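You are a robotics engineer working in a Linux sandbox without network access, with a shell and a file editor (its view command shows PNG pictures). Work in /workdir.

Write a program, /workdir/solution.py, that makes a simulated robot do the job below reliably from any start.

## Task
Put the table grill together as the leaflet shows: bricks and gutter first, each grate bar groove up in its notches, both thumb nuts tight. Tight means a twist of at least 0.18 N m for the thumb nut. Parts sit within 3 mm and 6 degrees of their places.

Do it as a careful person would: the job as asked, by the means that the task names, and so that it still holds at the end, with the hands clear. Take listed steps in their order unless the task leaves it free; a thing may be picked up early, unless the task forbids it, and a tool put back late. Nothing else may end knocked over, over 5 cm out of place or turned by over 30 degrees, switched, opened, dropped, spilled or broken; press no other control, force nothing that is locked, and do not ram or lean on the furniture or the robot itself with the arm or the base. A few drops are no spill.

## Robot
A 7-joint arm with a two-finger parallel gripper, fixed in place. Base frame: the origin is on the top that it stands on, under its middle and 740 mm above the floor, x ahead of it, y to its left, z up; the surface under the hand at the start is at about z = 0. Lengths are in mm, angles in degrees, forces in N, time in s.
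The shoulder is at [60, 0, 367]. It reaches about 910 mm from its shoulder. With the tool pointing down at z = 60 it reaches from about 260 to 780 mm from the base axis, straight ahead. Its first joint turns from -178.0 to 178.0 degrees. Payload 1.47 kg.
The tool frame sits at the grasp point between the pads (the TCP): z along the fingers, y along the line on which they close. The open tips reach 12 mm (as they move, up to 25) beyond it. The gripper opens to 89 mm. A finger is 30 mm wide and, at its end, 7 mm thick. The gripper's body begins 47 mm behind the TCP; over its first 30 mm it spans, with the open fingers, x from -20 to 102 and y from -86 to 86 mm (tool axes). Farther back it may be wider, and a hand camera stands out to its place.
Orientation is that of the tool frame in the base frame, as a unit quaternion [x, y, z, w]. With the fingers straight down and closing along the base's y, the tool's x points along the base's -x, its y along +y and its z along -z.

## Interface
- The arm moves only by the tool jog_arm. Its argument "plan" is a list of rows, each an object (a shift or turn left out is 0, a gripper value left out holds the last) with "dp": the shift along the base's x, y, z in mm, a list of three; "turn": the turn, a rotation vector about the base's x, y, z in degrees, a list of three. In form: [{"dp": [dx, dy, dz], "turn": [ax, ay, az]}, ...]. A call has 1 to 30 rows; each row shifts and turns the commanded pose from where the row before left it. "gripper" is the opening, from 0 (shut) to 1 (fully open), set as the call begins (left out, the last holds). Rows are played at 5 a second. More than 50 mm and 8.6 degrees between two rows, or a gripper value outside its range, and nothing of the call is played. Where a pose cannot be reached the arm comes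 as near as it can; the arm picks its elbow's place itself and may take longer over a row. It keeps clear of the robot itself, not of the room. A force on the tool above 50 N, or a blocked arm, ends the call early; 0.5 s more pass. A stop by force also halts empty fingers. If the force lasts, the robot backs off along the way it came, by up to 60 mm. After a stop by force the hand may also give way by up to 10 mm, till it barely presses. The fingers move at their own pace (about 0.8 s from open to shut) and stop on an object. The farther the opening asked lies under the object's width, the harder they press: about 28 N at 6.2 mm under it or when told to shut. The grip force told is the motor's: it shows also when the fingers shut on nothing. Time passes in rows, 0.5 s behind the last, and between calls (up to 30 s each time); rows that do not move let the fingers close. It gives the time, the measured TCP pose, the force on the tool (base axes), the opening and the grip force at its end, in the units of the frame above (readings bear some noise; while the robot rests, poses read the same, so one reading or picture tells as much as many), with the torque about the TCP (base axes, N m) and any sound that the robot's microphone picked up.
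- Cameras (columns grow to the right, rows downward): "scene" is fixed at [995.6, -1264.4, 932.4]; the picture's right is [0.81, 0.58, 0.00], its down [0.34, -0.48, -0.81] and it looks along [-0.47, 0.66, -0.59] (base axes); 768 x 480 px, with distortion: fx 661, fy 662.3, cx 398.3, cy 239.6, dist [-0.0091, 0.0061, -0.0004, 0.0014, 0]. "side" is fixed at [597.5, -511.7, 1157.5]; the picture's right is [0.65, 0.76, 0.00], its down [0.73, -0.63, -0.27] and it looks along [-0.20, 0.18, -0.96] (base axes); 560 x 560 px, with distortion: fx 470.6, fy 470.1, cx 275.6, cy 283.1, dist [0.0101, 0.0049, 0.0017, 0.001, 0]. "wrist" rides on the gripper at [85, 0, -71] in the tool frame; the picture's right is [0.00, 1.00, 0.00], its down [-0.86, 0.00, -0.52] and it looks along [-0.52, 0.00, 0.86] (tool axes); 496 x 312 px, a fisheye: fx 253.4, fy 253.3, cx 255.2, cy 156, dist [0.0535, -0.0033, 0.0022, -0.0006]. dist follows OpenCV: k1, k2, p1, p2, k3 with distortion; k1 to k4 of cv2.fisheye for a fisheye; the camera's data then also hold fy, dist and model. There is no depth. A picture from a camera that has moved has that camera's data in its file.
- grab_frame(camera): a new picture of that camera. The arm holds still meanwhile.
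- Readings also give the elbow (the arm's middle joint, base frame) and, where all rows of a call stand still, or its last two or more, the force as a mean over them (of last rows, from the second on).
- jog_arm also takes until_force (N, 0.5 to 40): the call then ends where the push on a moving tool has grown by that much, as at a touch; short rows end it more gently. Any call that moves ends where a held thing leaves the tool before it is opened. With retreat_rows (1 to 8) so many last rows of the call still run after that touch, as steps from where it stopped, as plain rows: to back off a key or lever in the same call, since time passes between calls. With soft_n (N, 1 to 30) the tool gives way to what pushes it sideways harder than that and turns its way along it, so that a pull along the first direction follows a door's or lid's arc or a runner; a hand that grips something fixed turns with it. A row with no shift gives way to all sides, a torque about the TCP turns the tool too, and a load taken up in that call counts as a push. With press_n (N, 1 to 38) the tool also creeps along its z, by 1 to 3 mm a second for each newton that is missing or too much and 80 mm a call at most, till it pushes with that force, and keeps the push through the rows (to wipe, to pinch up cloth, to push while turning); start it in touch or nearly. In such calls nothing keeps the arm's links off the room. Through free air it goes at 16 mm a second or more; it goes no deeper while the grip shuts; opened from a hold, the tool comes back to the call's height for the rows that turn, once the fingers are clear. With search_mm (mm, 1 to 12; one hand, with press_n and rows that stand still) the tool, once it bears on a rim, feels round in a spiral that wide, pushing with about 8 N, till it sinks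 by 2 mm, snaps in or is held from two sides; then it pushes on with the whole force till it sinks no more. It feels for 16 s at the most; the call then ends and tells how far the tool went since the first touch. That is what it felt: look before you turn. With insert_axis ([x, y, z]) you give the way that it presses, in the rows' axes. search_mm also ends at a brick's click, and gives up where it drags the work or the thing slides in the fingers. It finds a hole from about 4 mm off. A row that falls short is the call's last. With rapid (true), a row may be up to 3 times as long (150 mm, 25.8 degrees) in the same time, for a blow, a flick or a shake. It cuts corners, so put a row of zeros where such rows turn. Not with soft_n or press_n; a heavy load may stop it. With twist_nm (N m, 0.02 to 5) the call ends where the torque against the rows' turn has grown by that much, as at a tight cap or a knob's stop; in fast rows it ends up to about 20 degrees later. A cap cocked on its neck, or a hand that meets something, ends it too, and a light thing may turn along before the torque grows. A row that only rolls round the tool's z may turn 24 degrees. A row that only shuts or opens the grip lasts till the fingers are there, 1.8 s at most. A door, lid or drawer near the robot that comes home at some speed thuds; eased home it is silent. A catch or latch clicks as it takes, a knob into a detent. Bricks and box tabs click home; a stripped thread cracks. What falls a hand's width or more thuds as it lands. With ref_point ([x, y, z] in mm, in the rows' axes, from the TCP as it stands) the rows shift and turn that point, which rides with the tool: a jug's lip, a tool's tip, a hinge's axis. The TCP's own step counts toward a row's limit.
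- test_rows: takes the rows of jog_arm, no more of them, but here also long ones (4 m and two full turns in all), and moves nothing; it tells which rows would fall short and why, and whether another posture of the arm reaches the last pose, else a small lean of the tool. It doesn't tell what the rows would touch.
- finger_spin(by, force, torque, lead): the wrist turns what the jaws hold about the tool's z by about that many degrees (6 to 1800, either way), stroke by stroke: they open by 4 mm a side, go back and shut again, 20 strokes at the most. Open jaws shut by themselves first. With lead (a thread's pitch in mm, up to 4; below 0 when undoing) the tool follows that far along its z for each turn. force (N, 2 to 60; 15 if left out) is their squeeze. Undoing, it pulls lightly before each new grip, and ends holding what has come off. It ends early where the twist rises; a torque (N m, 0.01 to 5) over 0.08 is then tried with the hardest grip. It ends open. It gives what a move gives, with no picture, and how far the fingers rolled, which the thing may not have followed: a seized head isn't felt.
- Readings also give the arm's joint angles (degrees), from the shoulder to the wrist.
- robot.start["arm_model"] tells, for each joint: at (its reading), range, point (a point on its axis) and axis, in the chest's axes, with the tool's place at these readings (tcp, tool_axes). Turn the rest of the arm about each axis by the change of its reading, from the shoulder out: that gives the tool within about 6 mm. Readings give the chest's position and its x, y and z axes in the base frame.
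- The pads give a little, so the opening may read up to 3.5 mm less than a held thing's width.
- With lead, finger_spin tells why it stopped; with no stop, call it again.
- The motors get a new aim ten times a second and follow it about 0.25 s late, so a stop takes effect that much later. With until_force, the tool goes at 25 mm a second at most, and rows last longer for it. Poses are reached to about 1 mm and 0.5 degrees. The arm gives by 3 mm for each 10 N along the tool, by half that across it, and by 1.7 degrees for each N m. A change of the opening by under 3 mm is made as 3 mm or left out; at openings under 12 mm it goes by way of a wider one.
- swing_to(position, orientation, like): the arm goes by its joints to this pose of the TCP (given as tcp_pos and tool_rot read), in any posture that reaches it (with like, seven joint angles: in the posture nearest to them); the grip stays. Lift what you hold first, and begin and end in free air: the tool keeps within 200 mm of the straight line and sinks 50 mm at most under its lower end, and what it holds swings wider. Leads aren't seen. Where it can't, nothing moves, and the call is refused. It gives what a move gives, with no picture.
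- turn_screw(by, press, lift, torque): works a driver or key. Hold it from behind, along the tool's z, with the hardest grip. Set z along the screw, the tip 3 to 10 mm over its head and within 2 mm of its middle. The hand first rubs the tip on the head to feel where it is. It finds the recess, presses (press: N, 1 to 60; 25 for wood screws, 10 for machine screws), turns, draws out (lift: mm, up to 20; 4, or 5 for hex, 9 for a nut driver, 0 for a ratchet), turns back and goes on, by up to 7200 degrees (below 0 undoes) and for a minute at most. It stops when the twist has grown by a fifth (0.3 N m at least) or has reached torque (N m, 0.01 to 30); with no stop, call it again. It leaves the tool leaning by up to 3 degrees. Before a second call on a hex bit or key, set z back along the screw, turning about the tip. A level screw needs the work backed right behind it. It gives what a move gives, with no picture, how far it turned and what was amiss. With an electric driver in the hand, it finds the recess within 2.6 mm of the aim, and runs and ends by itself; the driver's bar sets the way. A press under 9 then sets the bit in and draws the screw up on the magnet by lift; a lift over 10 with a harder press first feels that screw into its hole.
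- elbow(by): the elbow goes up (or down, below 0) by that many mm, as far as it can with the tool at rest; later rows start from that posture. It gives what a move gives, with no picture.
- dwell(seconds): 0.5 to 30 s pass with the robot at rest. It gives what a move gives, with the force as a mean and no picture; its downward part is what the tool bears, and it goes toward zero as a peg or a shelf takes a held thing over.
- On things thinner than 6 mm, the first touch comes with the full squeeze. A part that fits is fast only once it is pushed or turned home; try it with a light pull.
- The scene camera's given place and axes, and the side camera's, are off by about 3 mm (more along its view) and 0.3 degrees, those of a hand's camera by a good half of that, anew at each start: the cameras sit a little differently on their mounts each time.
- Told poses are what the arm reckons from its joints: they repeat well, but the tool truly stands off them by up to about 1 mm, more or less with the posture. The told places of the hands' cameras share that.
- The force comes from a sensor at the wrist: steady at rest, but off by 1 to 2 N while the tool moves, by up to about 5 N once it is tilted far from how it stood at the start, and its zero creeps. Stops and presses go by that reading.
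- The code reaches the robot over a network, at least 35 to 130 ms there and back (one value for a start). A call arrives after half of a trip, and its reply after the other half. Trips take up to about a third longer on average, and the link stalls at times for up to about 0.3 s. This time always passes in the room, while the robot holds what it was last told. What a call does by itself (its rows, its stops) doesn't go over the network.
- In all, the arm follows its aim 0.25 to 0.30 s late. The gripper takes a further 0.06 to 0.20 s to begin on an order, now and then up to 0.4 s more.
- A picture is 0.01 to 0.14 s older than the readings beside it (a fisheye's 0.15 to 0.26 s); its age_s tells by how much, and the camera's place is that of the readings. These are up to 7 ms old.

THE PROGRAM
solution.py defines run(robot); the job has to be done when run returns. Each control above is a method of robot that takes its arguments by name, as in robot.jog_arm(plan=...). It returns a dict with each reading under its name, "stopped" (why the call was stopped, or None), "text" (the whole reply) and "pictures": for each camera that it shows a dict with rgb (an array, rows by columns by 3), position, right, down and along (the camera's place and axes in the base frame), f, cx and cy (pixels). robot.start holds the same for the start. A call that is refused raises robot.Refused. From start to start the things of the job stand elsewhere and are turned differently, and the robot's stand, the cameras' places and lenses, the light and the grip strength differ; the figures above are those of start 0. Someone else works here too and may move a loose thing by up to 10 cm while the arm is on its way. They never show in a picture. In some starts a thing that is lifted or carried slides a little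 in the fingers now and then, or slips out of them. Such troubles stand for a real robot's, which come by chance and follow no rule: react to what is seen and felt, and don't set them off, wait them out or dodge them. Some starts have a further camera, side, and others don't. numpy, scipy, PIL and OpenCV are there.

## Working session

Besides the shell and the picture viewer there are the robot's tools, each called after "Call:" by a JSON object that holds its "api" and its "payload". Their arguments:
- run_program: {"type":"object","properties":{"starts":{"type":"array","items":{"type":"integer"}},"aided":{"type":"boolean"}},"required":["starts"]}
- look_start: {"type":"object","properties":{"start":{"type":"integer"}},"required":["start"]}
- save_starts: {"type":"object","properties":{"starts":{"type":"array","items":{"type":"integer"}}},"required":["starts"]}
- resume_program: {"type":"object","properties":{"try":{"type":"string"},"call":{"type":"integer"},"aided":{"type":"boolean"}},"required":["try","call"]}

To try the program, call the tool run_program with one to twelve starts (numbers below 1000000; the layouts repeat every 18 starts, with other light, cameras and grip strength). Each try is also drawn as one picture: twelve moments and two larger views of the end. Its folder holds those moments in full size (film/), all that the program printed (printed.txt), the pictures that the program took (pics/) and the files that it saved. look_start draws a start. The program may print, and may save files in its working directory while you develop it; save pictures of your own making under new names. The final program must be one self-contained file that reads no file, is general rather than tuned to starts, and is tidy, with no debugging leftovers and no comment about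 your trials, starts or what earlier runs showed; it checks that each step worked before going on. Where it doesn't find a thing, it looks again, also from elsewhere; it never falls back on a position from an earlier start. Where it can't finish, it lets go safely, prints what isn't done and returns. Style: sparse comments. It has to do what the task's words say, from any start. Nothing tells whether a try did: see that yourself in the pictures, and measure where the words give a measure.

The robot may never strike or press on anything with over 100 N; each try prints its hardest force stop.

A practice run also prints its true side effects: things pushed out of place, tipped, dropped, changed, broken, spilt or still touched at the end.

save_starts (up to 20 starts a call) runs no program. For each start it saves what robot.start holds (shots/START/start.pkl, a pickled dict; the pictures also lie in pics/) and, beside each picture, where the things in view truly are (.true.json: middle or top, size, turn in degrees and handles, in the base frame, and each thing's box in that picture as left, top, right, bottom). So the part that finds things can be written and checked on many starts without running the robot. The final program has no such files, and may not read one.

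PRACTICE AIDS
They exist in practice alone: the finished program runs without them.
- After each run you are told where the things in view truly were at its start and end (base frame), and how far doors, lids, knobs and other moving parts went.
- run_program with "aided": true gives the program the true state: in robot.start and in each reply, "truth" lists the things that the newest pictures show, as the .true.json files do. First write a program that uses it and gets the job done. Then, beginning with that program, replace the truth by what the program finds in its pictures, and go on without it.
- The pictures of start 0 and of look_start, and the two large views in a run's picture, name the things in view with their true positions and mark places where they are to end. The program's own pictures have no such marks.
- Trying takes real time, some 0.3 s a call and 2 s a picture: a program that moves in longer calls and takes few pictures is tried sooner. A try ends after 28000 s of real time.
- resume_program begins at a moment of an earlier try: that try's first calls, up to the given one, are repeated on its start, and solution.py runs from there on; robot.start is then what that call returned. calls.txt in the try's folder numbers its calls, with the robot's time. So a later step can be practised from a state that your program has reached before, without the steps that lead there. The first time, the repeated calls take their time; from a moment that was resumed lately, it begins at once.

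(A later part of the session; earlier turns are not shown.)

```bash
cd /workdir; cat src/e_job.py
```

```text
CARRY_HEIGHT = 155
HEADROOM = 305  # how far to the left of the firebox the raised wrist is clear of the fireplace
ATTEMPTS = 15
FIRST_LOOKS = ((290, -330, 0), (420, -120, 0), (250, -520, -90))
# Camera places (x and y from the firebox, yaw, pitch), what tends to lie there, and how much doubt that allows.
LOOKOUTS = (
    ((260, -90, 0, 20), (BRICK, NUT), 0),
    ((260, 190, 0, 20), (NUT, HANDLE, BRICK), 0),
    ((175, 290, 0, 10), (RAIL, GUTTER, SHIELD, HANDLE), 0),
    ((80, 390, 90, 10), (RAIL, GUTTER, SHIELD, HANDLE), 0),
    ((80, -320, -90, 20), (BAR,), 0.27),
)
FURTHER_LOOKOUTS = ((260, 290, 0, 20), (130, 350, 90, 10), (150, 230, 0, 10), (170, 0, 0, 10), (260, -120, 0, 20),
                    (170, -300, -90, 20), (0, -340, -90, 20))
# Places in the firebox's frame where a fallen part can be laid down: before it, and for a rail across its rim.
BENCH = [frame(x, y, 0, yaw) for x in range(-200, 206, 25) for y in (-170, -205, -240) for yaw in range(0, 360, 30)]
RIM = [frame(side * 44, 31, 100, yaw - side * 31) for side in (-1, 1) for yaw in (0, 180)]
SAG = 4.5  # how far a part may slide down in the fingers
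PITCH = 1  # of the studs' thread
TWIST = 0.26  # N m, with a margin over the 0.18 that count as tight


class Workplace:
    """What is known of the things on the table, and the looks that tell it."""

    def __init__(self, robot):
        self.arm = Arm(robot)
        self.correction = np.eye(4)
        self.box = None
        self.area = None
        self.parts, self.racks, self.misses = [], [], []

    def things(self, *but, box=None):
        """The known (shape, pose) on the table."""
        box = self.box if box is None else box
        parts = [(part.kind.shape, part.pose if part.seat is None else box @ part.seat)
                 for part in self.parts if part not in but]
        return [(FIREBOX, box), *parts, (ROBOT_FOOT, np.eye(4))]

    def loose(self, kind):
        return [part for part in self.parts if part.kind is kind and part.seat is None]

    def vacant(self, kind):
        return [seat for seat in kind.seats if not any(part.seat is seat for part in self.parts)]

    def missing(self, kind):
        return len(kind.seats) - sum(part.kind is kind for part in self.parts)

    def miss(self, part, means):
        """Notes that the part has not been moved by this pose of the tool or this shift."""
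        self.misses.append((part.kind.middle(part.pose), means))
        return False

    def missed(self, kind, pose):
        """How often the hand has failed to move a part from this pose."""
        return sum(norm(middle - kind.middle(pose)) < 4 for middle, _ in self.misses)

    def clearance(self, shape, pose, part, limit=5):
        """How near a shape comes to things other than the part, up to the limit."""
        near = [thing for thing in self.things(part) + self.racks if norm(thing[1][:2, 3] - pose[:2, 3]) < 350]
        return min([gap(shape, pose, *thing, limit) for thing in near], default=limit)

    def insets(self, pose, corners):
        """How far these corners lie within each side of the area of the job's things."""
        points = apply(pose, corners)[:, :2]
        return np.r_[points.min(0) - self.area[:, 0], self.area[:, 1] - points.max(0)]

    def strays(self, part, pose):
        """Whether the part would leave that area by moving to this pose, or get farther out."""
        now, then = (self.insets(each, part.kind.shape.corners) for each in (part.pose, pose))
        return (then < np.minimum(now - 1, -15)).any()

    def overhang(self, tool, opening):
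        """The cost of reaching out beyond the job's things, where furniture may stand."""
        points = apply(tool, hand(opening).skin[::8])[:, :2]
        return max(0, (self.area[:, 0] - 50 - points).max(), (points - self.area[:, 1] - (150, 40)).max()) / 5

    def aloft(self, tool, rise=0.0):
        """The tool's pose, raised: clear of the robot's foot, and with the wrist leaning in from the table's end."""
        x, y, z = tool[:3, 3]
        _, aside, up = apply(tool, WRIST) - (x, y, z)
        allowed = np.arcsin(np.clip((self.box[1, 3] + HEADROOM - y) / np.hypot(aside, up), -0.5, 1))
        lean = frame(roll=max(0, np.degrees(np.arctan2(aside, up) - allowed)))
        return rigid((max(x, 305) if abs(y) < 190 else x, y, z + rise), (lean @ tool)[:3, :3])

    def look(self, pose=None):
        if pose is not None:
            self.arm.swing(pose)
        self.arm.wait()
        return View(self.arm.picture(), self.arm.pose, self.arm.width, self.correction)

    def viewpoint(self, camera, target):
        """A pose of the tool that has the camera in this place and the target in the picture, if there is one."""
        for turn in sorted(range(-150, 181, 30), key=abs):
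            yaw = heading(self.arm.aim) + turn
            ahead, _, up = apply(frame(yaw=-yaw), target - camera)
            pitch = 20 + np.degrees(np.arctan2(ahead, -up))
            tool = downward(*camera, yaw, pitch) @ inv(frame(*CAMERA_PLACE))
            if (-5 < pitch < 45 and norm(tool[:2, 3]) > 290 and np.allclose(self.aloft(tool), tool)
                    and self.overhang(tool, 12) < 2 and self.arm.posture(tool) is not None):
                return tool
        return None

    def look_around(self, kind, pose):
        """Views from up to three sides of a part that may lie about here."""
        middle, views = kind.middle(pose), []
        height = max(300, apply(pose, kind.shape.corners)[:, 2].max() + 150)
        self.arm.grip(12)
        for across in (-115, 115, 0, -190, 190, -55, 55, -250, 250):
            cameras = (apply(frame(*middle[:2], height, heading(pose)), (along, across, 0)) for along in (0, -90, 90))
            tools = (self.viewpoint(camera, middle) for camera in cameras)
            if len(views) < 3 and (tool := next((tool for tool in tools if tool is not None), None)) is not None:
                with contextlib.suppress(Barred):
                    views.append(self.look(tool))
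        return views

    def find_firebox(self):
        for swing, (x, y, yaw) in itertools.product((30, 180), FIRST_LOOKS):
            view = self.look(downward(x, y, 250, yaw))
            for _, pose in search(view, FIREBOX, (100, 76, 35), dark, 0.25, frame(x, y, 0, 90), 120, swing)[:1]:
                turned = [downward(*(pose[:2, 3] + 35 * np.array(corner)), 250, yaw)
                          for corner, yaw in (((1, -1), 90), ((1, 1), -90), ((1, 0), 180))]
                views = [view] + [self.look(tool) for tool in turned]
                correction, self.box = calibrate(views, FIREBOX, pose)
                if all(refine([each], FIREBOX, self.box, (1, 1, 0, 0, 0, 0.5))[1] > 0.5 for each in views):
                    self.correction = correction
                    self.arm.keep_out = FIREPLACE + self.box[:3, 3:]
                    return
        raise Trouble("the firebox was not found")

    def fit_firebox(self, view, guess, spread):
        return refine([view], FIREBOX_TOP, guess, (spread, spread, 0, 0, 0, spread / 2), self.things(box=guess)[1:])

    def refind_firebox(self, part):
        """Looks at the whole firebox, with the part in hand, in case that it has been moved."""
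        for ahead in (0, 70, -50):
            view = self.look(downward(*self.box[:2, 3], 270, heading(self.arm.aim)) @ frame(ahead))
            part.pose = view.tool @ part.held
            guesses = [guess for reach, swing in ((20, 8), (110, 25))
                       for _, guess in search(view, FIREBOX_TOP, (100, 76), dark, 0, self.box, reach, swing)[:1]]
            fits = [self.fit_firebox(view, guess, 4) for guess in (self.box, *guesses)]
            pose, share = max(fits, key=lambda fit: fit[1])
            if share > 0.5:
                self.box = pose if norm(difference(self.box, pose)) > 2 else self.box
                return
        raise Trouble("the firebox is not where it was")

    def detect(self, view, kind, guess, reach, swing, things, allowance=0.0):
        """The level poses about the guess, clear of the things, where the view shows a part of the kind; best first."""
        swing, least = 0 if kind is NUT else swing, kind.merit - allowance
        solids, candidates, found = things + self.racks * (kind.rest == 0), [], []
        for score, pose in search(view, kind.shape, kind.levels, kind.colour, least - 1, guess, reach, swing):
            if any(gap(kind.shape, pose, *thing) < -3 for thing in solids):
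                continue
            pose, share = fit(view, kind, pose, things)
            if score + share > least and share > 0.5 - allowance and self.missed(kind, pose) < 3:
                candidates.append((score + share, pose))
        for _, pose in sorted(candidates, key=lambda candidate: -candidate[0]):
            if all(gap(kind.shape, pose, *thing) > -1 for thing in things + [(kind.shape, other) for other in found]):
                found.append(pose)
        return found

    def survey(self, *kinds):
        """Looks for the missing parts of these kinds: where they tend to lie, there again from aside, elsewhere."""
        aside = [(np.add(place, (-40, -30, 0, 0)), likely, max(doubt, 0.15)) for place, likely, doubt in LOOKOUTS]
        further = [(place, LEAFLET_ORDER, 0) for place in FURTHER_LOOKOUTS]
        for (x, y, yaw, pitch), likely, allowance in (*LOOKOUTS, *aside, *further):
            wanted = [kind for kind in likely if kind in kinds and self.missing(kind)]
            camera = downward(*(self.box[:2, 3] + (x, y)), 305, yaw, pitch)
            tool = camera @ inv(frame(*CAMERA_PLACE))
            if not wanted or self.arm.posture(tool) is None:
                continue
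            view = self.look(tool)
            for kind in wanted:
                guess = frame(*apply(camera, (-150, 0, 250))[:2], kind.rest, 90 * (kind is BAR))
                swing = 90 if kind in (BRICK, HANDLE) or likely is LEAFLET_ORDER else 30
                found = self.detect(view, kind, guess, 230, swing, self.things(), allowance)
                self.parts += [Part(kind, pose) for pose in found[:self.missing(kind)]]

    def review(self, views, fallen):
        """Finds those other parts on the table again that the views don't show where they were."""
        for part in self.parts:
            if part is not fallen and part.seat is None and part.kind.rest == 0:
                things = self.things(part, fallen)
                clarity = contrast(views, part.kind.shape, part.pose, things, 0.6)
                if clarity is not None and clarity < 0.45:
                    found = (self.detect(view, part.kind, part.pose, 120, 90, things) for view in views)
                    part.pose = next(itertools.chain.from_iterable(found), part.pose)

    def sight(self, part):
        """Looks for a fallen part about its pose. False if it isn't seen."""
        views = self.look_around(part.kind, part.pose)
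        if len(views) < 2:
            return False
        self.review(views, part)
        sighting = NutSighting if part.kind is NUT else Sighting
        pose = sighting(views, part.kind, part.pose, self.things(part) + self.racks).result()
        if pose is not None:
            part.pose = part.kind.grounded(pose)
        return pose is not None

    def locate(self, part):
        """Finds a fallen part, searching ever farther around. False if it isn't found."""
        kind, last = part.kind, part.pose
        around = [shift(length, bearing) @ last for length in (130, 260) for bearing in range(0, 360, 60)]
        for guess in [last] + [pose for pose in around if self.insets(pose, CORNERS).min() > -28]:
            part.pose = guess
            if self.sight(part) and (norm(kind.middle(part.pose)[:2] - kind.middle(guess)[:2]) < 25
                                     and abs(part.pose[:3, 0] @ guess[:3, 0]) > 0.9 or self.sight(part)):
                return True
        return False

    def prepare(self):
        self.find_firebox()
        self.survey(*LEAFLET_ORDER)
        for rack, kinds in ((RAIL_RACK, (RAIL, SHIELD)), (BAR_RACK, (BAR,))):
            if poses := [part.pose for part in self.parts if part.kind in kinds]:
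                self.racks.append((rack, frame(*np.mean(poses, 0)[:2, 3], 0, heading(poses[0]))))
        points = np.vstack([apply(pose, shape.skin) for shape, pose in self.things()[:-1]])
        self.area = np.c_[points.min(0), points.max(0)][:2]


@dataclass
class Plan:
    """How to move a part: by which grip, from which of its equal poses, and to which pose in the firebox's frame."""

    grip: Grip
    take: np.ndarray
    goal: np.ndarray


class Planner(Workplace):
    """Chooses grips and poses that keep the hand clear of things."""

    def above(self, tool, kind, pose):
        """The tool's pose for carrying a part over this pose."""
        heights = apply(pose, kind.shape.corners)[:, 2]
        return self.aloft(tool, max(CARRY_HEIGHT - heights.min(), heights.max() + 75 - tool[2, 3]))

    def inward(self, part, tool, high):
        """The carrying pose for a part lifted off the table, drawn in from its front edge if the way is free."""
        kind, change = part.kind, frame(min(self.area[0, 1] - 65 - part.pose[0, 3], 0))
        way = [frame(*step) for step in np.linspace((0, 0, 24), difference(tool, change @ high)[:3], 6)[1:]]
        free = all(min(self.clearance(kind.shape, step @ part.pose, part, 9),
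                       self.clearance(hand(FULL_OPENING), step @ tool, part, 9)) > 8 for step in way)
        return change @ high if free and kind.rest == 0 and self.arm.posture(change @ high) is not None else high

    def vantage(self, tool, kind, pose):
        """The tool's pose, moved on until the camera stands beyond the near end of the part."""
        beyond = apply(inv(tool) @ pose, kind.shape.corners)[:, 0].max() + 5 - CAMERA_PLACE[0]
        further = tool @ frame(max(beyond, 0))
        return tool if self.arm.posture(further) is None else further

    def posture_above(self, tool, kind, pose):
        """The arm's posture above this pose of the tool; None unless both are in reach with the wrist clear."""
        joints = self.arm.posture(tool)
        if joints is None or any(distance(apply(inv(at), self.arm.spine(joints)), shape.bounds).min() < 65
                                 for shape, at in self.things()):
            return None
        if tilt(tool) < 145 and distance(self.arm.spine(joints)[6:], self.arm.keep_out).min() < 85:
            return None  # on a slanting approach the elbow's end of the forearm swings out farther
        return self.arm.posture(self.above(tool, kind, pose))

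    def room(self, tool, opening, part, margin=-np.inf):
        """The cost of having the hand here, by how near it comes to things; infinite if nearer than the margin."""
        if tilt(tool) < 113 or hand(opening).bottom(tool) < 0.3:
            return np.inf
        least = self.clearance(hand(opening), tool, part)
        return np.inf if least < margin else 5 - least + 4 * max(0, 1.5 - least) + self.overhang(tool, opening)
< truncated lines 272-464 >
...def line_up(self, part, grip):
        """Centres the fingers on a fallen part by a look from close by."""
        part.pose, _ = refine([self.look()], part.kind.shape, part.pose, (0, 2.5, 0, 0, 0, 1), self.things(part),
                              inv(grip.held))
        return self.arm.move(part.pose @ grip.pose @ frame(z=-30), step=3, until_force=5)

    def pick(self, part, grip):
        """Takes the part and lifts it to carrying height. False if the fingers didn't get it."""
        arm, tool, fallen = self.arm, part.pose @ grip.pose, grip.lie is not None
        high, near = self.above(tool, part.kind, part.pose), tool @ frame(z=-30) if fallen else raised(tool, 30)
        taken = (arm.move(near, step=5, until_force=8)
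                 and (self.line_up(part, grip) if fallen else self.is_still_there(part))
                 and (arm.move(tool := part.pose @ grip.pose, step=3, until_force=5)
                      or fallen and norm(difference(arm.pose, tool)[:3]) < 3))
        if taken:
            arm.grip(0)
            taken = abs(arm.width - grip.width) < (min(7, grip.width / 2) if fallen else 2)
        if taken:
            arm.holding = arm.width
            part.held = frame(*apply(inv(arm.pose), tool[:3, 3]) * (1, 0, 1)) @ grip.held
            if fallen:
                taken = all(arm.move(pose, step=5, until_force=9) for pose in (raised(tool, 40), high))
            else:
                taken = arm.move(raised(tool, 24), step=8)
            if not taken:
                arm.move(tool, step=3, until_force=9)
        if not taken:
            self.miss(part, tool)
            arm.grip(grip.opening)
            if arm.aim[2, 3] < near[2, 3]:
                arm.move(near, step=5)
        arm.move(self.inward(part, tool, high) if taken and not fallen else high)
        return taken

    def touch_down(self, level):
        """Lowers the tool toward this level until it bears. Returns how far above it that is."""
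        self.arm.move_to_height(level - 2, step=0.8, until_force=1.5)
        return self.arm.pose[2, 3] - level

    def lower(self, kind, goal, entry, slack):
        """Feels the held part down to the goal, trying around where it catches. False if it stays caught."""
        arm, level = self.arm, goal[2, 3]
        arm.move(raised(goal, entry + 20))
        arm.move(raised(goal, entry + SAG + 3), step=2.5, until_force=2)
        centre, nudges, lowest = arm.aim, iter(kind.nudges), np.inf
        while (height := self.touch_down(level)) > slack + 1.5 * (lowest == np.inf):
            arm.move_to_height(level + height + 3)
            sunk, lowest = lowest - height, min(lowest, height)
            if sunk > 2.5:
                centre, nudges = arm.aim, iter(kind.nudges)
                continue
            nudge = next(nudges, None)
            pivot = frame(*centre[:3, 3], heading(centre))
            aside = centre if nudge is None else pivot @ nudge @ inv(pivot) @ centre
            arm.move(raised(aside, arm.aim[2, 3] - centre[2, 3]), step=1, until_force=3)
            if nudge is None:
                return self.touch_down(level) < slack + SAG
        return True

    def rise(self, part):
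        """Lifts the hand straight out and up to carrying height."""
        arm, tool = self.arm, self.arm.aim
        high = self.above(tool, part.kind, tool @ part.held)
        if high[2, 3] > tool[2, 3] + 10:
            arm.move_to_height(min(high[2, 3], tool[2, 3] + part.kind.entry + 20), step=10)
            arm.move(high)

    def let_go(self, part, opening):
        self.arm.grip(opening)
        self.rise(part)

    def put_down(self, part, grip, pose):
        """Leaves the held part in this pose on the table or in its rack. False if it would topple there."""
        arm, tool = self.arm, pose @ inv(part.held)
        arm.swing(self.above(tool, part.kind, pose))
        self.lower(part.kind, tool, 15, 10)
        arm.move_to_height(tool[2, 3] - 4, step=0.8, until_force=3)
        if abs(pose[2, 0]) > 0.9 > abs(part.pose[2, 0]) and arm.width < arm.holding - 1:  # it sits askew in the fingers
            return False
        part.pose = pose
        self.let_go(part, grip.release if grip.lie is None else grip.opening)
        return True

    @contextlib.contextmanager
    def putting_back(self, part, grip):
        """Returns the part to where it was if it is still held at the end."""
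        home = part.pose
        try:
            yield
        finally:
            if self.arm.holding:
                self.rise(part)
                self.put_down(part, grip, home)

    def hover(self, part, plan):
        part.pose = plan.take
        self.arm.grip(plan.grip.opening)
        self.arm.swing(self.above(plan.take @ plan.grip.pose, part.kind, plan.take))

    def transfer(self, part, plan):
        """Moves a fallen part to its goal on the table. False if it stays where it was."""
        self.hover(part, plan)
        with self.putting_back(part, plan.grip):
            return self.pick(part, plan.grip) and self.put_down(part, plan.grip, self.box @ plan.goal)

    def find_in_hand(self, view, part):
        """Corrects where the part sits in the fingers, if it is of a kind that shows this."""
        part.pose = view.tool @ part.held
        if part.kind.play:
            part.pose, _ = refine([view], part.kind.shape, part.pose, part.kind.play, axes=inv(part.held))
            part.held = inv(view.tool) @ part.pose

    def insert(self, part, goal):
        """Sets the held part into its seat. False if it doesn't go in."""
        kind = part.kind
        view = self.look(self.above(self.box @ goal @ inv(part.held), kind, self.box @ goal))
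        self.find_in_hand(view, part)
        box, share = self.fit_firebox(view, self.box, 0.5)
        if share < 0.55 or norm(difference(self.box, box)) > 1.5:
            self.refind_firebox(part)
            box = self.box
            self.arm.swing(self.above(box @ goal @ inv(part.held), kind, box @ goal))
        tool = box @ goal @ inv(part.held)
        entered = self.lower(kind, tool, kind.entry, kind.slack)
        if kind is NUT and self.arm.pose[2, 3] < tool[2, 3] + 2.5:
            raise UpsideDown("a thumb nut sank past its thread")
        return entered

    def tighten(self, opening):
        """Spins the held nut down its thread until the twist tells that it is tight."""
        arm, start, turned, misses = self.arm, self.arm.pose[:3, 3], 0, 0
        arm.holding = None
        while turned < 4000:
            reply = arm.robot.finger_spin(by=450, torque=TWIST, lead=PITCH)
            arm.read(reply)
            arm.aim, turned = arm.pose, turned + max(reply["fingers rolled"], 150)
            if "rose to the torque" in arm.stopped and turned > 1400:
                return
            misses = misses + 1 if arm.width < opening / 2 else 0
            if misses:
                arm.grip(opening)
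            if misses > 1:
                arm.move_to_height(arm.aim[2, 3] + 50)
                raise Lost("a thumb nut has come off its stud")
            place = start - (0, 0, min(PITCH * turned / 360, 6))  # the hand drifts while it spins
            arm.move(rigid(place, arm.aim[:3, :3]), step=1, until_force=5)
        raise Trouble("a thumb nut did not get tight")

    def withdraw(self):
        """Sets down whatever is still held and raises the hand clear."""
        arm = self.arm
        with contextlib.suppress(Trouble, arm.robot.Refused):
            if arm.holding:
                arm.move_to_height(0, step=3, until_force=3)
                arm.grip(arm.width + 10)
        with contextlib.suppress(arm.robot.Refused):
            arm.move_to_height(max(arm.aim[2, 3], 250), step=15)

    def is_seated(self, part, goal):
        """Looks from where the hand has risen to, and if need be from nearer the firebox's middle."""
        kind, target = part.kind, self.box @ goal
        tool = self.vantage(self.arm.aim, kind, target)
        for share_of_way in (0, 0.3):
            view = self.look(frame(*share_of_way * (self.box[:2, 3] - apply(tool, CAMERA_PLACE)[:2])) @ tool)
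            part.pose, share = refine([view], kind.shape, target, (1, 2, 0.5, 0.2, 0.2, 1), self.things(part),
                                      credit=20)
            if share > 0.4 and norm(difference(target, part.pose)[:3]) < 4:
                return True
        return False


class Job(Handler):
    """The leaflet's steps, and what to do when a part has fallen."""

    def carry(self, part, plan):
        """Takes the part to its seat and lets go of it there. False if it stays where it was."""
        with self.putting_back(part, plan.grip):
            if not self.pick(part, plan.grip) or not self.insert(part, plan.goal):
                return False
            if part.kind is NUT:
                self.tighten(plan.grip.opening)
            self.let_go(part, plan.grip.release)
        return True

    def fill(self, seat, part, plan):
        """Takes the part to the seat and checks it there. False if it has to be looked for."""
        if not self.carry(part, plan):
            return self.missed(part.kind, part.pose) < 2
        part.insertions += 1
        if part.kind is NUT or self.is_seated(part, plan.goal):
            part.seat = seat
        return part.seat is seat

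    def is_settled(self, part):
        """Whether a fallen part stands upright where it can be taken the usual way, or has kept to its seat."""
        kind, middle = part.kind, part.kind.middle(part.pose)
        if abs(part.pose[2, 0]) > 0.06 or tilt(part.pose) > (22 if kind is BAR else 9):
            return False
        level = frame(*middle[:2], -kind.shape.bottom(np.eye(4)), heading(part.pose))
        seat = min(self.vacant(kind), key=lambda each: norm(kind.middle(self.box @ each) - middle))
        if norm(kind.middle(self.box @ seat) - middle) < 8:
            level[2, 3] = seat[2, 3]
            if part.insertions > 1:
                part.seat = seat
                return True
        elif kind.rescues or any(gap(kind.shape, level, *rack) < -1 for rack in self.racks):
            level[2, 3] = kind.rest
        if (abs(kind.middle(level)[2] - middle[2]) > (7 if kind is BAR else 4) or self.missed(kind, level) > 1
                or not self.can_take(part, level, kind.grips)):
            return False
        part.pose = level
        return True

    def fetch(self, part, seat):
        """Takes a fallen part one step nearer to standing upright in a free place. False if no grip will do."""
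        kind, flat, on_end = part.kind, np.eye(4), frame(pitch=90)
        (upright, rolled), (laying, tipping) = map(kind.by_side, (kind.fetching_grips, kind.tipping_grips))
        if kind.rescues:
            if plan := self.plan_seating(part, seat, kind.rescues, 25):
                self.hover(part, plan)
                self.fill(seat, part, plan)
                return True
            plan = self.plan_transfer(part, rolled, flat, kind.rescues)
        elif not (plan := self.plan_transfer(part, upright + laying, flat, kind.grips)):
            if not (plan := self.plan_transfer(part, tipping, on_end, laying)):
                plan = self.plan_transfer(part, rolled, flat, tipping + laying)
            elif self.transfer(part, plan):
                plan = self.plan_transfer(part, laying, flat, kind.grips)
            else:
                return True
        if plan:
            self.transfer(part, plan)
        return plan is not None

    def set_right(self, part, seat):
        """Fetches a fallen part, or moves it along if it is trapped, gives no hold or has been missed twice."""
        misses = self.missed(part.kind, part.pose)
        if misses % 3 == 2 or misses < 2 and self.headroom(part, part.pose) < -4 or not self.fetch(part, seat):
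            if misses < 3 and (tug := self.plan_tug(part)):
                self.draw_out(part, *tug)
            elif shove := self.plan_shove(part):
                self.shove(part, *shove)
            elif misses < 5:
                self.miss(part, part.pose)
            else:
                raise Trouble(f"a {part.kind.name} has fallen where it cannot be taken up")

    def venture(self, step, part, seat):
        """What the step returns; False if the part slips or the empty hand finds no way."""
        try:
            return step(part, seat)
        except Lost:
            part.pose = self.arm.pose @ part.held
        except UpsideDown:
            part.pose = part.kind.rolled(part.pose, 180)
        except Barred:
            if self.arm.holding:
                raise
        return False

    def retrieve(self, part, seat):
        """Finds a part that has fallen, and sees to it until it is seated or can be taken the usual way."""
        for _ in range(ATTEMPTS):
            if not self.locate(part):
                return self.parts.remove(part)
            if self.is_settled(part):
                return
            self.venture(self.set_right, part, seat)
            if part.seat is not None:
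                return
        raise Trouble(f"a fallen {part.kind.name} could not be set right")

    def attempt(self, part, seat):
        """Goes for a loose part. False if it doesn't lie as it should."""
        kind = part.kind
        if kind.tugs and not self.is_free(part, part.pose, kind.grips):
            if self.missed(kind, part.pose) < 3 and (tug := self.plan_tug(part)):
                self.draw_out(part, *tug)
                return True
            if self.headroom(part, part.pose) < 0:
                return self.miss(part, part.pose)
        plan = self.plan_seating(part, seat, kind.grips)
        if plan is None:
            return self.miss(part, part.pose)
        self.arm.grip(plan.grip.opening)
        view = self.look(self.vantage(self.above(plan.take @ plan.grip.pose, kind, plan.take), kind, plan.take))
        found = (self.detect(view, kind, plan.take, 20, 8, self.things(part), 0.3)
                 or self.detect(view, kind, plan.take, 120, 90, self.things(part)))
        if not found:
            return self.miss(part, part.pose)
        part.pose = found[0]
        return norm(difference(plan.take, part.pose)) > 8 or self.fill(seat, part, plan)

    def install(self, kind):
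        """Puts one more part of the kind in its place."""
        seat, part = self.vacant(kind)[0], None
        for _ in range(ATTEMPTS):
            if not self.loose(kind):
                self.survey(kind)
            if not self.loose(kind):
                raise Trouble(f"no {kind.name} was found")
            if part not in self.parts:
                part = max(self.loose(kind), key=lambda each: norm(each.pose[:2, 3]))
            if not self.venture(self.attempt, part, seat):
                self.retrieve(part, seat)
            if part.seat is not None:
                return
        raise Trouble(f"a {kind.name} could not be put in place")
```

```bash
cd /workdir; sed -n 270,466p src/e_job.py
```

```text
        least = self.clearance(hand(opening), tool, part)
        return np.inf if least < margin else 5 - least + 4 * max(0, 1.5 - least) + self.overhang(tool, opening)

    def blindness(self, tool):
        """The cost of placing with the camera turned away from the firebox's middle."""
        return norm(apply(inv(self.box) @ tool, CAMERA_PLACE)[:2] * (1, 0.5)) / 100

    def brink(self, tool, grip, kind):
        """The cost of standing a tall part where it could topple off the table, most likely along the pads."""
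        reach = max(np.ptp(apply(tool @ grip.held, kind.shape.corners)[:, 2]) - 90, 0)
        return max(0, -self.insets(frame(*tool[:3, 3], heading(tool)), CORNERS * (reach, 0.6 * reach, 0)).min()) / 5

    def takes(self, part, poses, grips):
        """The costs, grips and poses for taking the part, given the equal poses in which it lies; best first."""
        margin, options = max(1.2 - 0.7 * self.missed(part.kind, poses[0]), -1), []
        for grip, take in itertools.product(grips, poses):
            tool, usual = take @ grip.pose, grip in part.kind.grips
            cost = grip.cost + self.room(tool, grip.opening, part, -np.inf if usual else margin)
            if not usual and cost < np.inf:
                cost += 8 * sum(norm(difference(tool, miss)) < 10 for _, miss in self.misses)
                if np.inf in (self.room(tool, grip.width, part, margin),
                              self.room(tool @ frame(z=-20), grip.opening, part, margin)):
                    continue
            options.append((cost, grip, take))
        return sorted(options, key=lambda option: option[0])

    def can_take(self, part, pose, grips):
        return any(cost < 14 and self.posture_above(take @ grip.pose, part.kind, take) is not None
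                   for cost, grip, take in self.takes(part, part.kind.twins(pose), grips))

    def plan(self, part, grips, poses, goals, limit=np.inf, suits=lambda pose: True):
        """The cheapest way to bring the part to one of the goals for its grip, if any is cheaper than the limit."""
        @functools.cache
        def gives(grip):
            tools = [(self.box @ goal @ inv(grip.held), goal) for goal in goals(grip)]
            options = [(self.room(tool, grip.release, part) + self.blindness(tool) + self.brink(tool, grip, part.kind),
                        tool, goal) for tool, goal in tools]
            return sorted(options, key=lambda option: option[0])

        def travel(start, end):
            way = (self.arm.forward(joints)[0] for joints in np.linspace(start, end, 7)[1:-1])
            return abs(end[6] - start[6]) / 200 + max(self.overhang(tool, 40) for tool in way) / 2

        best = None
        for cost, grip, take in self.takes(part, poses, grips):
            if cost >= limit or (start := self.posture_above(take @ grip.pose, part.kind, take)) is None:
                continue
            cost += travel(self.arm.joints, start)
            for more, tool, goal in gives(grip):
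                if cost + more >= limit or (end := self.posture_above(tool, part.kind, self.box @ goal)) is None:
                    continue
                more += travel(start, end)
                if cost + more < limit and suits(self.box @ goal):
                    limit, best = cost + more, Plan(grip, take, goal)
        return best

    def plan_seating(self, part, seat, grips, limit=np.inf):
        return self.plan(part, grips, part.kind.twins(part.pose), lambda grip: part.kind.twins(seat), limit)

    def plan_transfer(self, part, grips, stance, later):
        """A way to rest the part on the bench, with a grip's lie in this stance, so that `later` grips can take it."""
        @functools.cache
        def places(lie):
            resting = stance @ inv(np.frombuffer(lie).reshape(4, 4))
            goals = (spot @ raised(resting, -shape.bottom(resting)) for spot in (RIM if kind is RAIL else BENCH))
            return [goal for goal in goals if (kind is RAIL or self.insets(self.box @ goal, shape.corners).min() > -10)
                    and is_new(self.box @ goal)
                    and all(self.clearance(shape, raised(self.box @ goal, z), part, 13) > 12 for z in (13, 35, 60))]

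        def is_new(pose):
            return max(distance(apply(inv(part.pose) @ pose, shape.corners), shape.bounds)) > 10

        kind, shape = part.kind, part.kind.shape
        poses = kind.twins(part.pose) if kind is NUT else [part.pose]
        poses += [kind.rolled(pose, 180) for pose in poses if kind.reversible]
        return self.plan(part, grips, poses, lambda grip: places(grip.lie.tobytes()), 30,
                         lambda pose: self.can_take(part, pose, later))

    def headroom(self, part, pose):
        """How near the part would come to things if lifted straight up from this pose."""
        lie, (length, width, height) = part.kind.topside(pose)
        top = pose @ lie @ frame(z=height)
        points = np.vstack([apply(inv(top) @ at, shape.skin) for shape, at in self.things(part)])
        points = points[points[:, 2] > 10]
        shadows = points - np.outer(points[:, 2] / max(top[2, 2], 0.2), top[2, :3])
        outside = (np.abs(shadows[:, :2]) - (length / 2, width / 2)).max(1)
        return min(outside.min(initial=5),
                   *(self.clearance(part.kind.shape, raised(pose, rise), part) for rise in range(15, 120, 15)))

    def is_free(self, part, pose, grips):
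        """Whether the part could be taken by one of these grips and lifted straight up from this pose."""
        return self.headroom(part, pose) > 4 and any(
            self.clearance(hand(grip.opening), twin @ grip.pose, part) > 1.5
            and self.posture_above(twin @ grip.pose, part.kind, twin) is not None
            for grip in grips for twin in (part.kind.twins(pose) if grip.lie is None else [pose]))

    def plan_tug(self, part):
        """The grip, the tool's pose and the shift by which a part that lies flat can be drawn free, if any."""
        kind, options = part.kind, []
        pose = kind.rolled(part.pose, 180) if kind is NUT and tilt(part.pose) > 90 else part.pose
        if kind.tugs and tilt(pose) < 1:
            poses, tugs, grips = kind.twins(pose), kind.tugs, kind.grips
        else:
            poses, tugs, grips = [pose], kind.grips_from_above(pose, 1), kind.grips_from_above(pose, 1, 2)
        for cost, grip, take in self.takes(part, poses, tugs):
            before = take @ grip.pose @ frame(z=-35)
            if cost < np.inf and len(options) < 30 and self.posture_above(before, kind, take) is not None:
                options.append((cost + self.room(before, grip.opening, part), grip, take @ grip.pose))
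        for _, grip, tool in sorted(options, key=lambda option: option[0])[:4]:
            for length, bearing in itertools.product(range(20, 141, 20), range(0, 360, 30)):
                way = [shift(each, bearing) for each in range(10, length + 11, 10)]
                if (not self.strays(part, way[-1] @ part.pose)
                        and all(self.is_free(part, step @ pose, grips) for step in way[-2:])
                        and all(self.clearance(kind.shape, step @ part.pose, part) > 2
                                and self.clearance(hand(grip.opening), step @ tool, part) > 0 for step in way)):
                    return grip, tool, way[-1]
        return None

    def plan_shove(self, part):
        """The pose of the shut hand on top of a fallen part and the shift that gives room to grip it, if any."""
        def presses():
            shares = (0, -0.2, 0.2, -0.4, 0.4, -0.46, 0.46)
            for pitch, share, yaw in itertools.product((0, 25), shares, range(0, 360, 90)):
                touch = part.pose @ lie @ frame(share * length, 0, height)
                tool = downward(*touch[:3, 3], heading(touch) + yaw, pitch) @ frame(13 * (pitch > 0), 0, -tips(0))
                if self.room(tool, 0, part, 1) < 20 and self.posture_above(tool, kind, part.pose) is not None:
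                    yield tool

        kind, shape, options = part.kind, part.kind.shape, []
        lie, (length, _, height) = kind.topside(part.pose)
        grips = kind.grips_from_above(part.pose, 90, 2)
        tightness = min(self.clearance(shape, raised(part.pose, 6), part), 0) - 1
        for bearing in range(0, 360, 30):
            way = [np.eye(4)]
            for reach in range(15, 76, 15):
                pose = shift(reach, bearing) @ part.pose
                if self.clearance(shape, raised(pose, 6), part) < tightness or self.strays(part, pose):
                    break
                way = way + [shift(reach, bearing)]
                cost = min((self.room(pose @ grip.pose, grip.opening, part) for grip in grips), default=0)
                cost += sum(8 for _, miss in self.misses if norm(miss - way[-1]) < 15)
                options.append((min(cost, 60) + reach / 15 - 2 * min(self.headroom(part, pose), 0), way))
        ways = [way for _, way in sorted(options, key=lambda option: option[0])[:10]]
        for way, tool in itertools.product(ways, presses()):
            if all(self.room(step @ tool, 0, part, 1) < 20 for step in way):
                return tool, way[-1]
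        return None


class Handler(Planner):
    """Takes parts up and puts them down."""

    def draw_out(self, part, grip, tool, change):
        """Drags a part over the table."""
        arm, before = self.arm, tool @ frame(z=-35)
        high = self.above(before, part.kind, part.pose)
        self.miss(part, tool)
        arm.grip(grip.opening)
        arm.swing(high)
        if arm.move(before, step=5, until_force=8) and arm.move(tool, step=3, until_force=5):
            arm.grip(0)
            arm.move(change @ raised(tool, 1), step=3, until_force=8)
            part.pose = frame(*(arm.pose - tool)[:2, 3]) @ part.pose
            arm.grip(grip.opening)
        arm.move(arm.aim @ frame(z=-35))
        arm.move(high)

    def shove(self, part, tool, change):
        """Slides a part along by pressing on its top with the shut fingers."""
        arm, count = self.arm, round(norm(change[:3, 3]) / 8)
        high, stroke = self.above(tool, part.kind, part.pose), frame(*change[:3, 3] / count)
        self.miss(part, change)
        arm.grip(0)
        arm.swing(high)
        arm.move(raised(tool, 30), step=5, until_force=8)
        lowest = tool[2, 3] - 12
        if self.touch_down(lowest) > 0:
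            for _ in range(count):
                moved = arm.move(stroke @ arm.aim, step=1.5, press_n=12, insert_axis=[0, 0, -1])
                if not moved or arm.pose[2, 3] < lowest or norm(arm.force[:2]) > 16:
                    break
                part.pose = stroke @ part.pose
        arm.move_to_height(arm.aim[2, 3] + 50, step=10)
        arm.aim = arm.pose
        arm.move(high)

    def is_still_there(self, part):
        """Looks at the part from close by. After a grasp has failed here, a doubtful look is passed."""
        kind, view, things = part.kind, self.look(), self.things(part)
        pose, share = refine([view], kind.shape, part.pose, (0.3, 0.3, 0, 0, 0, 0.2), things, credit=20)
        if kind is BAR and hollowness([view], kind, pose, things) < 0.4:
            return False
        return share > 0.4 and norm(difference(part.pose, pose)) < 3 or self.missed(kind, part.pose) > 0

    def line_up(self, part, grip):
        """Centres the fingers on a fallen part by a look from close by."""
        part.pose, _ = refine([self.look()], part.kind.shape, part.pose, (0, 2.5, 0, 0, 0, 1), self.things(part),
```

```bash
cd /workdir; cat src/d_vision.py; cat off.py
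```

```text
def hull(pixels):
    return cv2.convexHull(pixels.round().astype(np.int32))


class View:
    """A wrist picture. `camera` is the camera's pose, with the mount's correction."""

    def __init__(self, picture, tool, opening, correction):
        self.tool, self.hand = tool, hand(round(opening))
        self.image = (255 * (picture["rgb"] / 255) ** 0.7).astype(np.float32)
        self.focus, self.middle = np.array([picture["f"], picture["fy"]]), np.array([picture["cx"], picture["cy"]])
        self.bend = np.r_[picture["dist"][::-1], 1]
        axes = Rotation.from_matrix(np.c_[picture["right"], picture["down"], picture["along"]]).as_matrix()
        self.told = rigid(apply(tool, CAMERA_PLACE), axes)
        self.camera = self.told @ correction

    def project(self, points):
        local = apply(inv(self.camera), points)
        radius = np.hypot(local[..., :1], local[..., 1:2]) + 1e-9
        angle = np.arctan2(radius, local[..., 2:])
        return local[..., :2] / radius * angle * np.polyval(self.bend, angle ** 2) * self.focus + self.middle

    def sample(self, image, pixels, method=cv2.INTER_LINEAR):
        return cv2.remap(image, pixels.astype(np.float32), None, method)

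    def shows(self, points, things):
        """Which points lie in the picture, with neither the hand nor these (shape, pose) before them."""
        pixels = self.project(points)
        seen = ((pixels > 4) & (pixels < np.array(self.image.shape[1::-1]) - 5)).all(1)
        for shape, pose in [(self.hand, self.tool), *things]:
            local, eye = apply(inv(pose), points), apply(inv(pose), self.camera[:3, 3])
            near = np.flatnonzero(seen & blocked(local, eye, shape.bounds + (-2, 2)))
            seen[near] = ~blocked(local[near], eye, shape.core)
        return seen

    def clear(self):
        """The part of the picture that the fingers leave free."""
        mask = np.ones(self.image.shape[:2], np.float32)
        for box in self.hand.core:
            cv2.fillConvexPoly(mask, hull(self.project(apply(self.tool, list(itertools.product(*box))))), 0)
        return mask

    def traces(self, shape, pose, things, reach):
        """The visible edge points of a shape and how the picture changes across them."""
        points, along = apply(pose, shape.edges[:, :3]), shape.edges[:, 3:] @ pose[:3, :3].T
        pixels = self.project(points)
        tangent = self.project(points + along) - pixels
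        length = norm(tangent, axis=1)
        seen = self.shows(points, [(shape, pose), *things]) & (length * norm(points - self.camera[:3, 3], axis=1) > 90)
        if seen.sum() < 6:
            return None
        points, pixels, tangent = points[seen], pixels[seen], tangent[seen] / length[seen, None]
        normal = tangent[:, ::-1] * (-1, 1)
        offsets = np.arange(-reach - 1, reach + 1.1, 0.25)
        across = pixels[:, None] + offsets[:, None] * normal[:, None]
        profile = sum(self.sample(self.image, across + k * tangent[:, None], cv2.INTER_CUBIC) for k in (-1.2, 0, 1.2))
        slope = (profile[:, 4:] - profile[:, :-4]) / 3
        gain = np.stack([((self.project(points + step) - pixels) * normal).sum(1) for step in np.eye(3) / 10], 1) * 10
        return Traces(points, gain, offsets[2:-2], slope)


@dataclass
class Traces:
    points: np.ndarray
    gain: np.ndarray
    offsets: np.ndarray
    slope: np.ndarray

    @classmethod
    def joined(cls, several):
        if several := [each for each in several if each]:
            points, gain, slope = map(np.concatenate, zip(*((each.points, each.gain, each.slope) for each in several)))
            return cls(points, gain, several[0].offsets, slope)
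        return None

    def jacobian(self, pose):
        """Pixels across each edge for each mm and degree along the axes of the pose."""
        gain, points = self.gain @ pose[:3, :3], apply(inv(pose), self.points)
        return np.c_[gain, np.radians(np.cross(points, gain))]

    def nearest(self, reach):
        """Offset and weight of the best edge near each point. Bright areas spread a little in pictures."""
        strength, rows = norm(self.slope, axis=2), np.arange(len(self.slope))
        inner, offsets = strength[:, 1:-1], self.offsets[1:-1]
        merit = inner * (inner >= strength[:, :-2]) * (inner > strength[:, 2:]) * np.exp(-0.5 * (offsets / reach) ** 2)
        best = merit.argmax(1) + 1
        before, peak, after = (strength[rows, best + k] for k in (-1, 0, 1))
        offset = self.offsets[best] + 0.125 * (before - after) / np.minimum(before - 2 * peak + after, -1e-6)
        offset += 0.3 * np.sign(self.slope[rows, best].sum(1))
        return offset, (merit.max(1) > 0) * (peak > 7) * np.minimum(peak / 25, 1) ** 2


def refine(views, shape, pose, spread, things=(), axes=np.eye(4), credit=0):
    """Fits a shape's pose to the edges in the views.

    `spread` tells how far it may shift and turn along `axes`, which are given in the shape's own frame.
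    Returns the pose and the share of its edges that the picture shows: of the long ones or the ends, whichever is less.
    """
    change, prior = np.zeros(6), np.diag(1 / (np.array(spread) + 1e-4) ** 2)
    for reach in (3, 2.5, 2, 1.5, 1.2, 1.2):
        moved = pose @ axes @ from_vector(change)
        traces = Traces.joined(view.traces(shape, moved @ inv(axes), things, reach) for view in views)
        if not traces:
            return pose, credit / (credit + 1)
        jacobian, (offset, weight) = traces.jacobian(moved), traces.nearest(reach)
        step = np.zeros(6)
        for _ in range(3):
            trust = weight / (1 + ((offset - jacobian @ step) / (0.4 * reach)) ** 2)
            weighted = jacobian.T * trust
            step = np.linalg.solve(weighted @ jacobian + prior, weighted @ offset - prior @ change)
        change += step
    matched = (weight > 0.2) & (np.abs(offset - jacobian @ step) < 1)
    telling = np.abs(traces.jacobian(moved @ inv(axes))[:, :2])
    share = min((matched @ telling + credit) / (telling.sum(0) + credit + 1))
    return pose @ axes @ from_vector(change) @ inv(axes), share


def slide(view, shape, pose, things, reach=60):
    """The pose, shifted along its length to where the view shows the shape's long top edges begin and end."""
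    half, side, top = shape.edges[:, :3].max(0)
    ridges = np.vstack([line((-half - reach, y, top), (half + reach, y, top), 1) for y in (-side, side)])
    traces = view.traces(shape.showing(ridges), pose, things, 1)
    if not traces:
        return pose
    x, strength = apply(inv(pose), traces.points)[:, 0], np.minimum(norm(traces.slope, axis=2).max(1) / 22, 1)
    shifts = np.arange(-reach, reach + 1)
    covered = np.abs(x - shifts[:, None]) < half
    usual = np.median(strength[covered[reach]]) if covered[reach].any() else 1
    return pose @ frame(shifts[np.argmax(covered @ (strength - usual / 2) - np.abs(shifts) / 100)])


def fit(view, kind, pose, things):
    """The pose of a part that lies about here, and the share of its edges that the view shows."""
    shape, shiny = kind.shape, kind.colour is silvery
    if shiny:
        shape = shape.showing(shape.edges[shape.edges[:, 2] > 8])  # the sides mirror the table
    pose, share = refine([view], shape, pose, (4, 4, 0, 0, 0, 0 if kind is NUT else 3), things)
    if shiny:
        pose, share = refine([view], shape, slide(view, shape, pose, things), (1.5, 1, 0, 0, 0, 1), things)
    return pose, share


def calibrate(views, shape, pose):
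    """Fits the correction of the camera's mount along with the pose of a shape that lies on the table."""
    spread = np.r_[10, 10, 0.3, 0.05, 0.05, 5, 2.5, 2.5, 2.5, 0.2, 0.2, 0.2]
    change, prior = np.zeros(12), np.diag(1 / spread ** 2)
    for reach in (5, 4, 3, 3, 2.5, 2, 1.5, 1.2, 1.2, 1.2):
        moved, rows = pose @ from_vector(change[:6]), []
        for view in views:
            view.camera = view.told @ from_vector(change[6:])
            traces = view.traces(shape, moved, (), reach)
            if traces:
                rows.append(np.c_[traces.jacobian(moved), -traces.jacobian(view.camera), *traces.nearest(reach)])
        jacobian, offset, weight = np.split(np.vstack(rows), (12, 13), axis=1)
        weighted = jacobian * weight / (1 + (offset / (0.4 * reach)) ** 2)
        change += np.linalg.solve(weighted.T @ jacobian + prior, weighted.T @ offset[:, 0] - prior @ change)
    return from_vector(change[6:]), pose @ from_vector(change[:6])


CELL = 2.0


def features(image, seen, colour):
    """Two layers of edge direction and one of the colour's match."""
    image = cv2.GaussianBlur(image, None, 1)
    dx, dy = (cv2.Sobel(image, -1, *order) / 8 for order in ((1, 0), (0, 1)))
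    cos, sin, energy = (dy * dy - dx * dx).sum(2), -2 * (dx * dy).sum(2), (dx * dx + dy * dy).sum(2)
    layers = np.dstack([cos / (energy + 30), sin / (energy + 30), colour(*cv2.split(image + 1))])
    layers *= cv2.erode(seen, np.ones((7, 7)))[..., None]
    return cv2.GaussianBlur(layers.astype(np.float32), None, 1)


def plan_view(view, centre, height, cells, colour):
    """The picture's features as a map of a level plane."""
    steps = np.arange(-2 * cells[0], 2 * cells[0] + 1) * CELL / 2, np.arange(-2 * cells[1], 2 * cells[1] + 1) * CELL / 2
    x, y = np.meshgrid(*steps)
    pixels = view.project(np.dstack([x + centre[0], y + centre[1], np.full_like(x, height)]))
    return features(view.sample(view.image, pixels), view.sample(view.clear, pixels), colour)[::2, ::2]


def stencil(shape, height, yaw, cells, tinted):
    """What plan_view shows of a shape's edges at one height, and of its top."""
    def mark(points, layer, values):
        spots = (apply(frame(yaw=yaw), points)[:, :2] / CELL + cells).round().astype(int)
        np.add.at(layers[..., layer], (spots[:, 1], spots[:, 0]), values)

    layers = np.zeros((2 * cells[1] + 1, 2 * cells[0] + 1, 3), np.float32)
    edges = shape.edges[(np.abs(shape.edges[:, 2] - height) < 3) & (shape.edges[:, 5] == 0)]
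    twice = 2 * (np.arctan2(edges[:, 4], edges[:, 3]) + np.radians(yaw))
    lengthwise = np.abs(edges[:, 3]) > 0.7
    weights = np.where(lengthwise, lengthwise.sum(), (~lengthwise).sum()) ** -0.6
    mark(edges[:, :3], 0, np.cos(twice) * weights / weights.sum())
    mark(edges[:, :3], 1, np.sin(twice) * weights / weights.sum())
    if tinted:
        inside, around = shape.cover
        mark(inside, 2, 1 / len(inside))
        mark(around, 2, -1 / len(around))
    return layers


def search(view, shape, heights, colour, least, guess, reach, swing):
    """Scores and level poses where the view shows the shape, within reach (mm) and swing (degrees); best first."""
    radius = norm(np.abs(shape.bounds[0, :2]).max(1))
    turns = int(swing * np.radians(radius) / (1.5 * CELL) + 0.5)
    yaws = heading(guess) + (np.linspace(-swing, swing, 2 * turns + 1) if turns else np.zeros(1))
    corners = np.vstack([apply(frame(yaw=yaw), shape.corners) for yaw in yaws])
    cells = (corners.max(0)[:2] / CELL).astype(int) + 8
    margin = (np.broadcast_to(reach, 2) / CELL).astype(int)
    scores = 0
    for index, height in enumerate(heights):
        plan = plan_view(view, guess[:2, 3], guess[2, 3] + height, cells + margin, colour)
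        scores += np.array([cv2.matchTemplate(plan, stencil(shape, height, yaw, cells, index == 0), cv2.TM_CCORR)
                            for yaw in yaws]) / len(heights)
    best, found = scores.max(0), []
    x, y = np.meshgrid(*(np.arange(-count, count + 1) * CELL for count in margin))
    spots = np.dstack([x, y, 0 * x]) + guess[:3, 3]
    while len(found) < 12 and best.max() > least:
        row, column = np.unravel_index(best.argmax(), best.shape)
        pose = frame(*spots[row, column], yaws[scores[:, row, column].argmax()])
        found.append((best.max(), pose))
        best[(np.abs(apply(inv(pose), spots)[..., :2]) < np.diff(shape.bounds[0, :2]).T - 1).all(2)] = -1
    return found
exec(open('/workdir/dev.py').read().split("if __name__")[0])
def loadjob(s):
    if isinstance(s,str): s=pickle.load(open(s,'rb'))
    job=Job.__new__(Job);arm=job.arm=Arm.__new__(Arm);arm.model,arm.chest=s['model'],s['chest'];arm.aim=arm.pose=s['aim'];arm.barred=[];arm.keep_out=None;arm.joints=arm.posture(s['aim']);job.misses=[]
    job.correction, job.box, job.area = s['correction'], s['box'], s['area']
    job.parts = [Part(LEAFLET_ORDER[k], p, None if q is None else min(LEAFLET_ORDER[k].seats, key=lambda x: norm(x - q))) for k, p, q in s['parts']]
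    if s.get('newracks'): job.racks=[(BAR_RACK if k else RAIL_RACK,p) for k,p in s['racks']]
    else:
        R=[r if isinstance(r,tuple) else (False,r) for r in s['racks']]
        if not any(k for k,_ in R): R+=[(True,p.pose) for p in job.loose(BAR)]
        R=R[:11];job.racks=[]
        for shape,k in ((RAIL_RACK,False),(BAR_RACK,True)):
            P=[p for a,p in R if a==k]
            if P: job.racks.append((shape,frame(*np.mean(P,0)[:2,3],0,heading(P[0]))))
    arm.keep_out=FIREPLACE+job.box[:3,3:]
    return job
def firststate(d): return sorted(glob.glob(d+'/state*.pkl'))[0]
```

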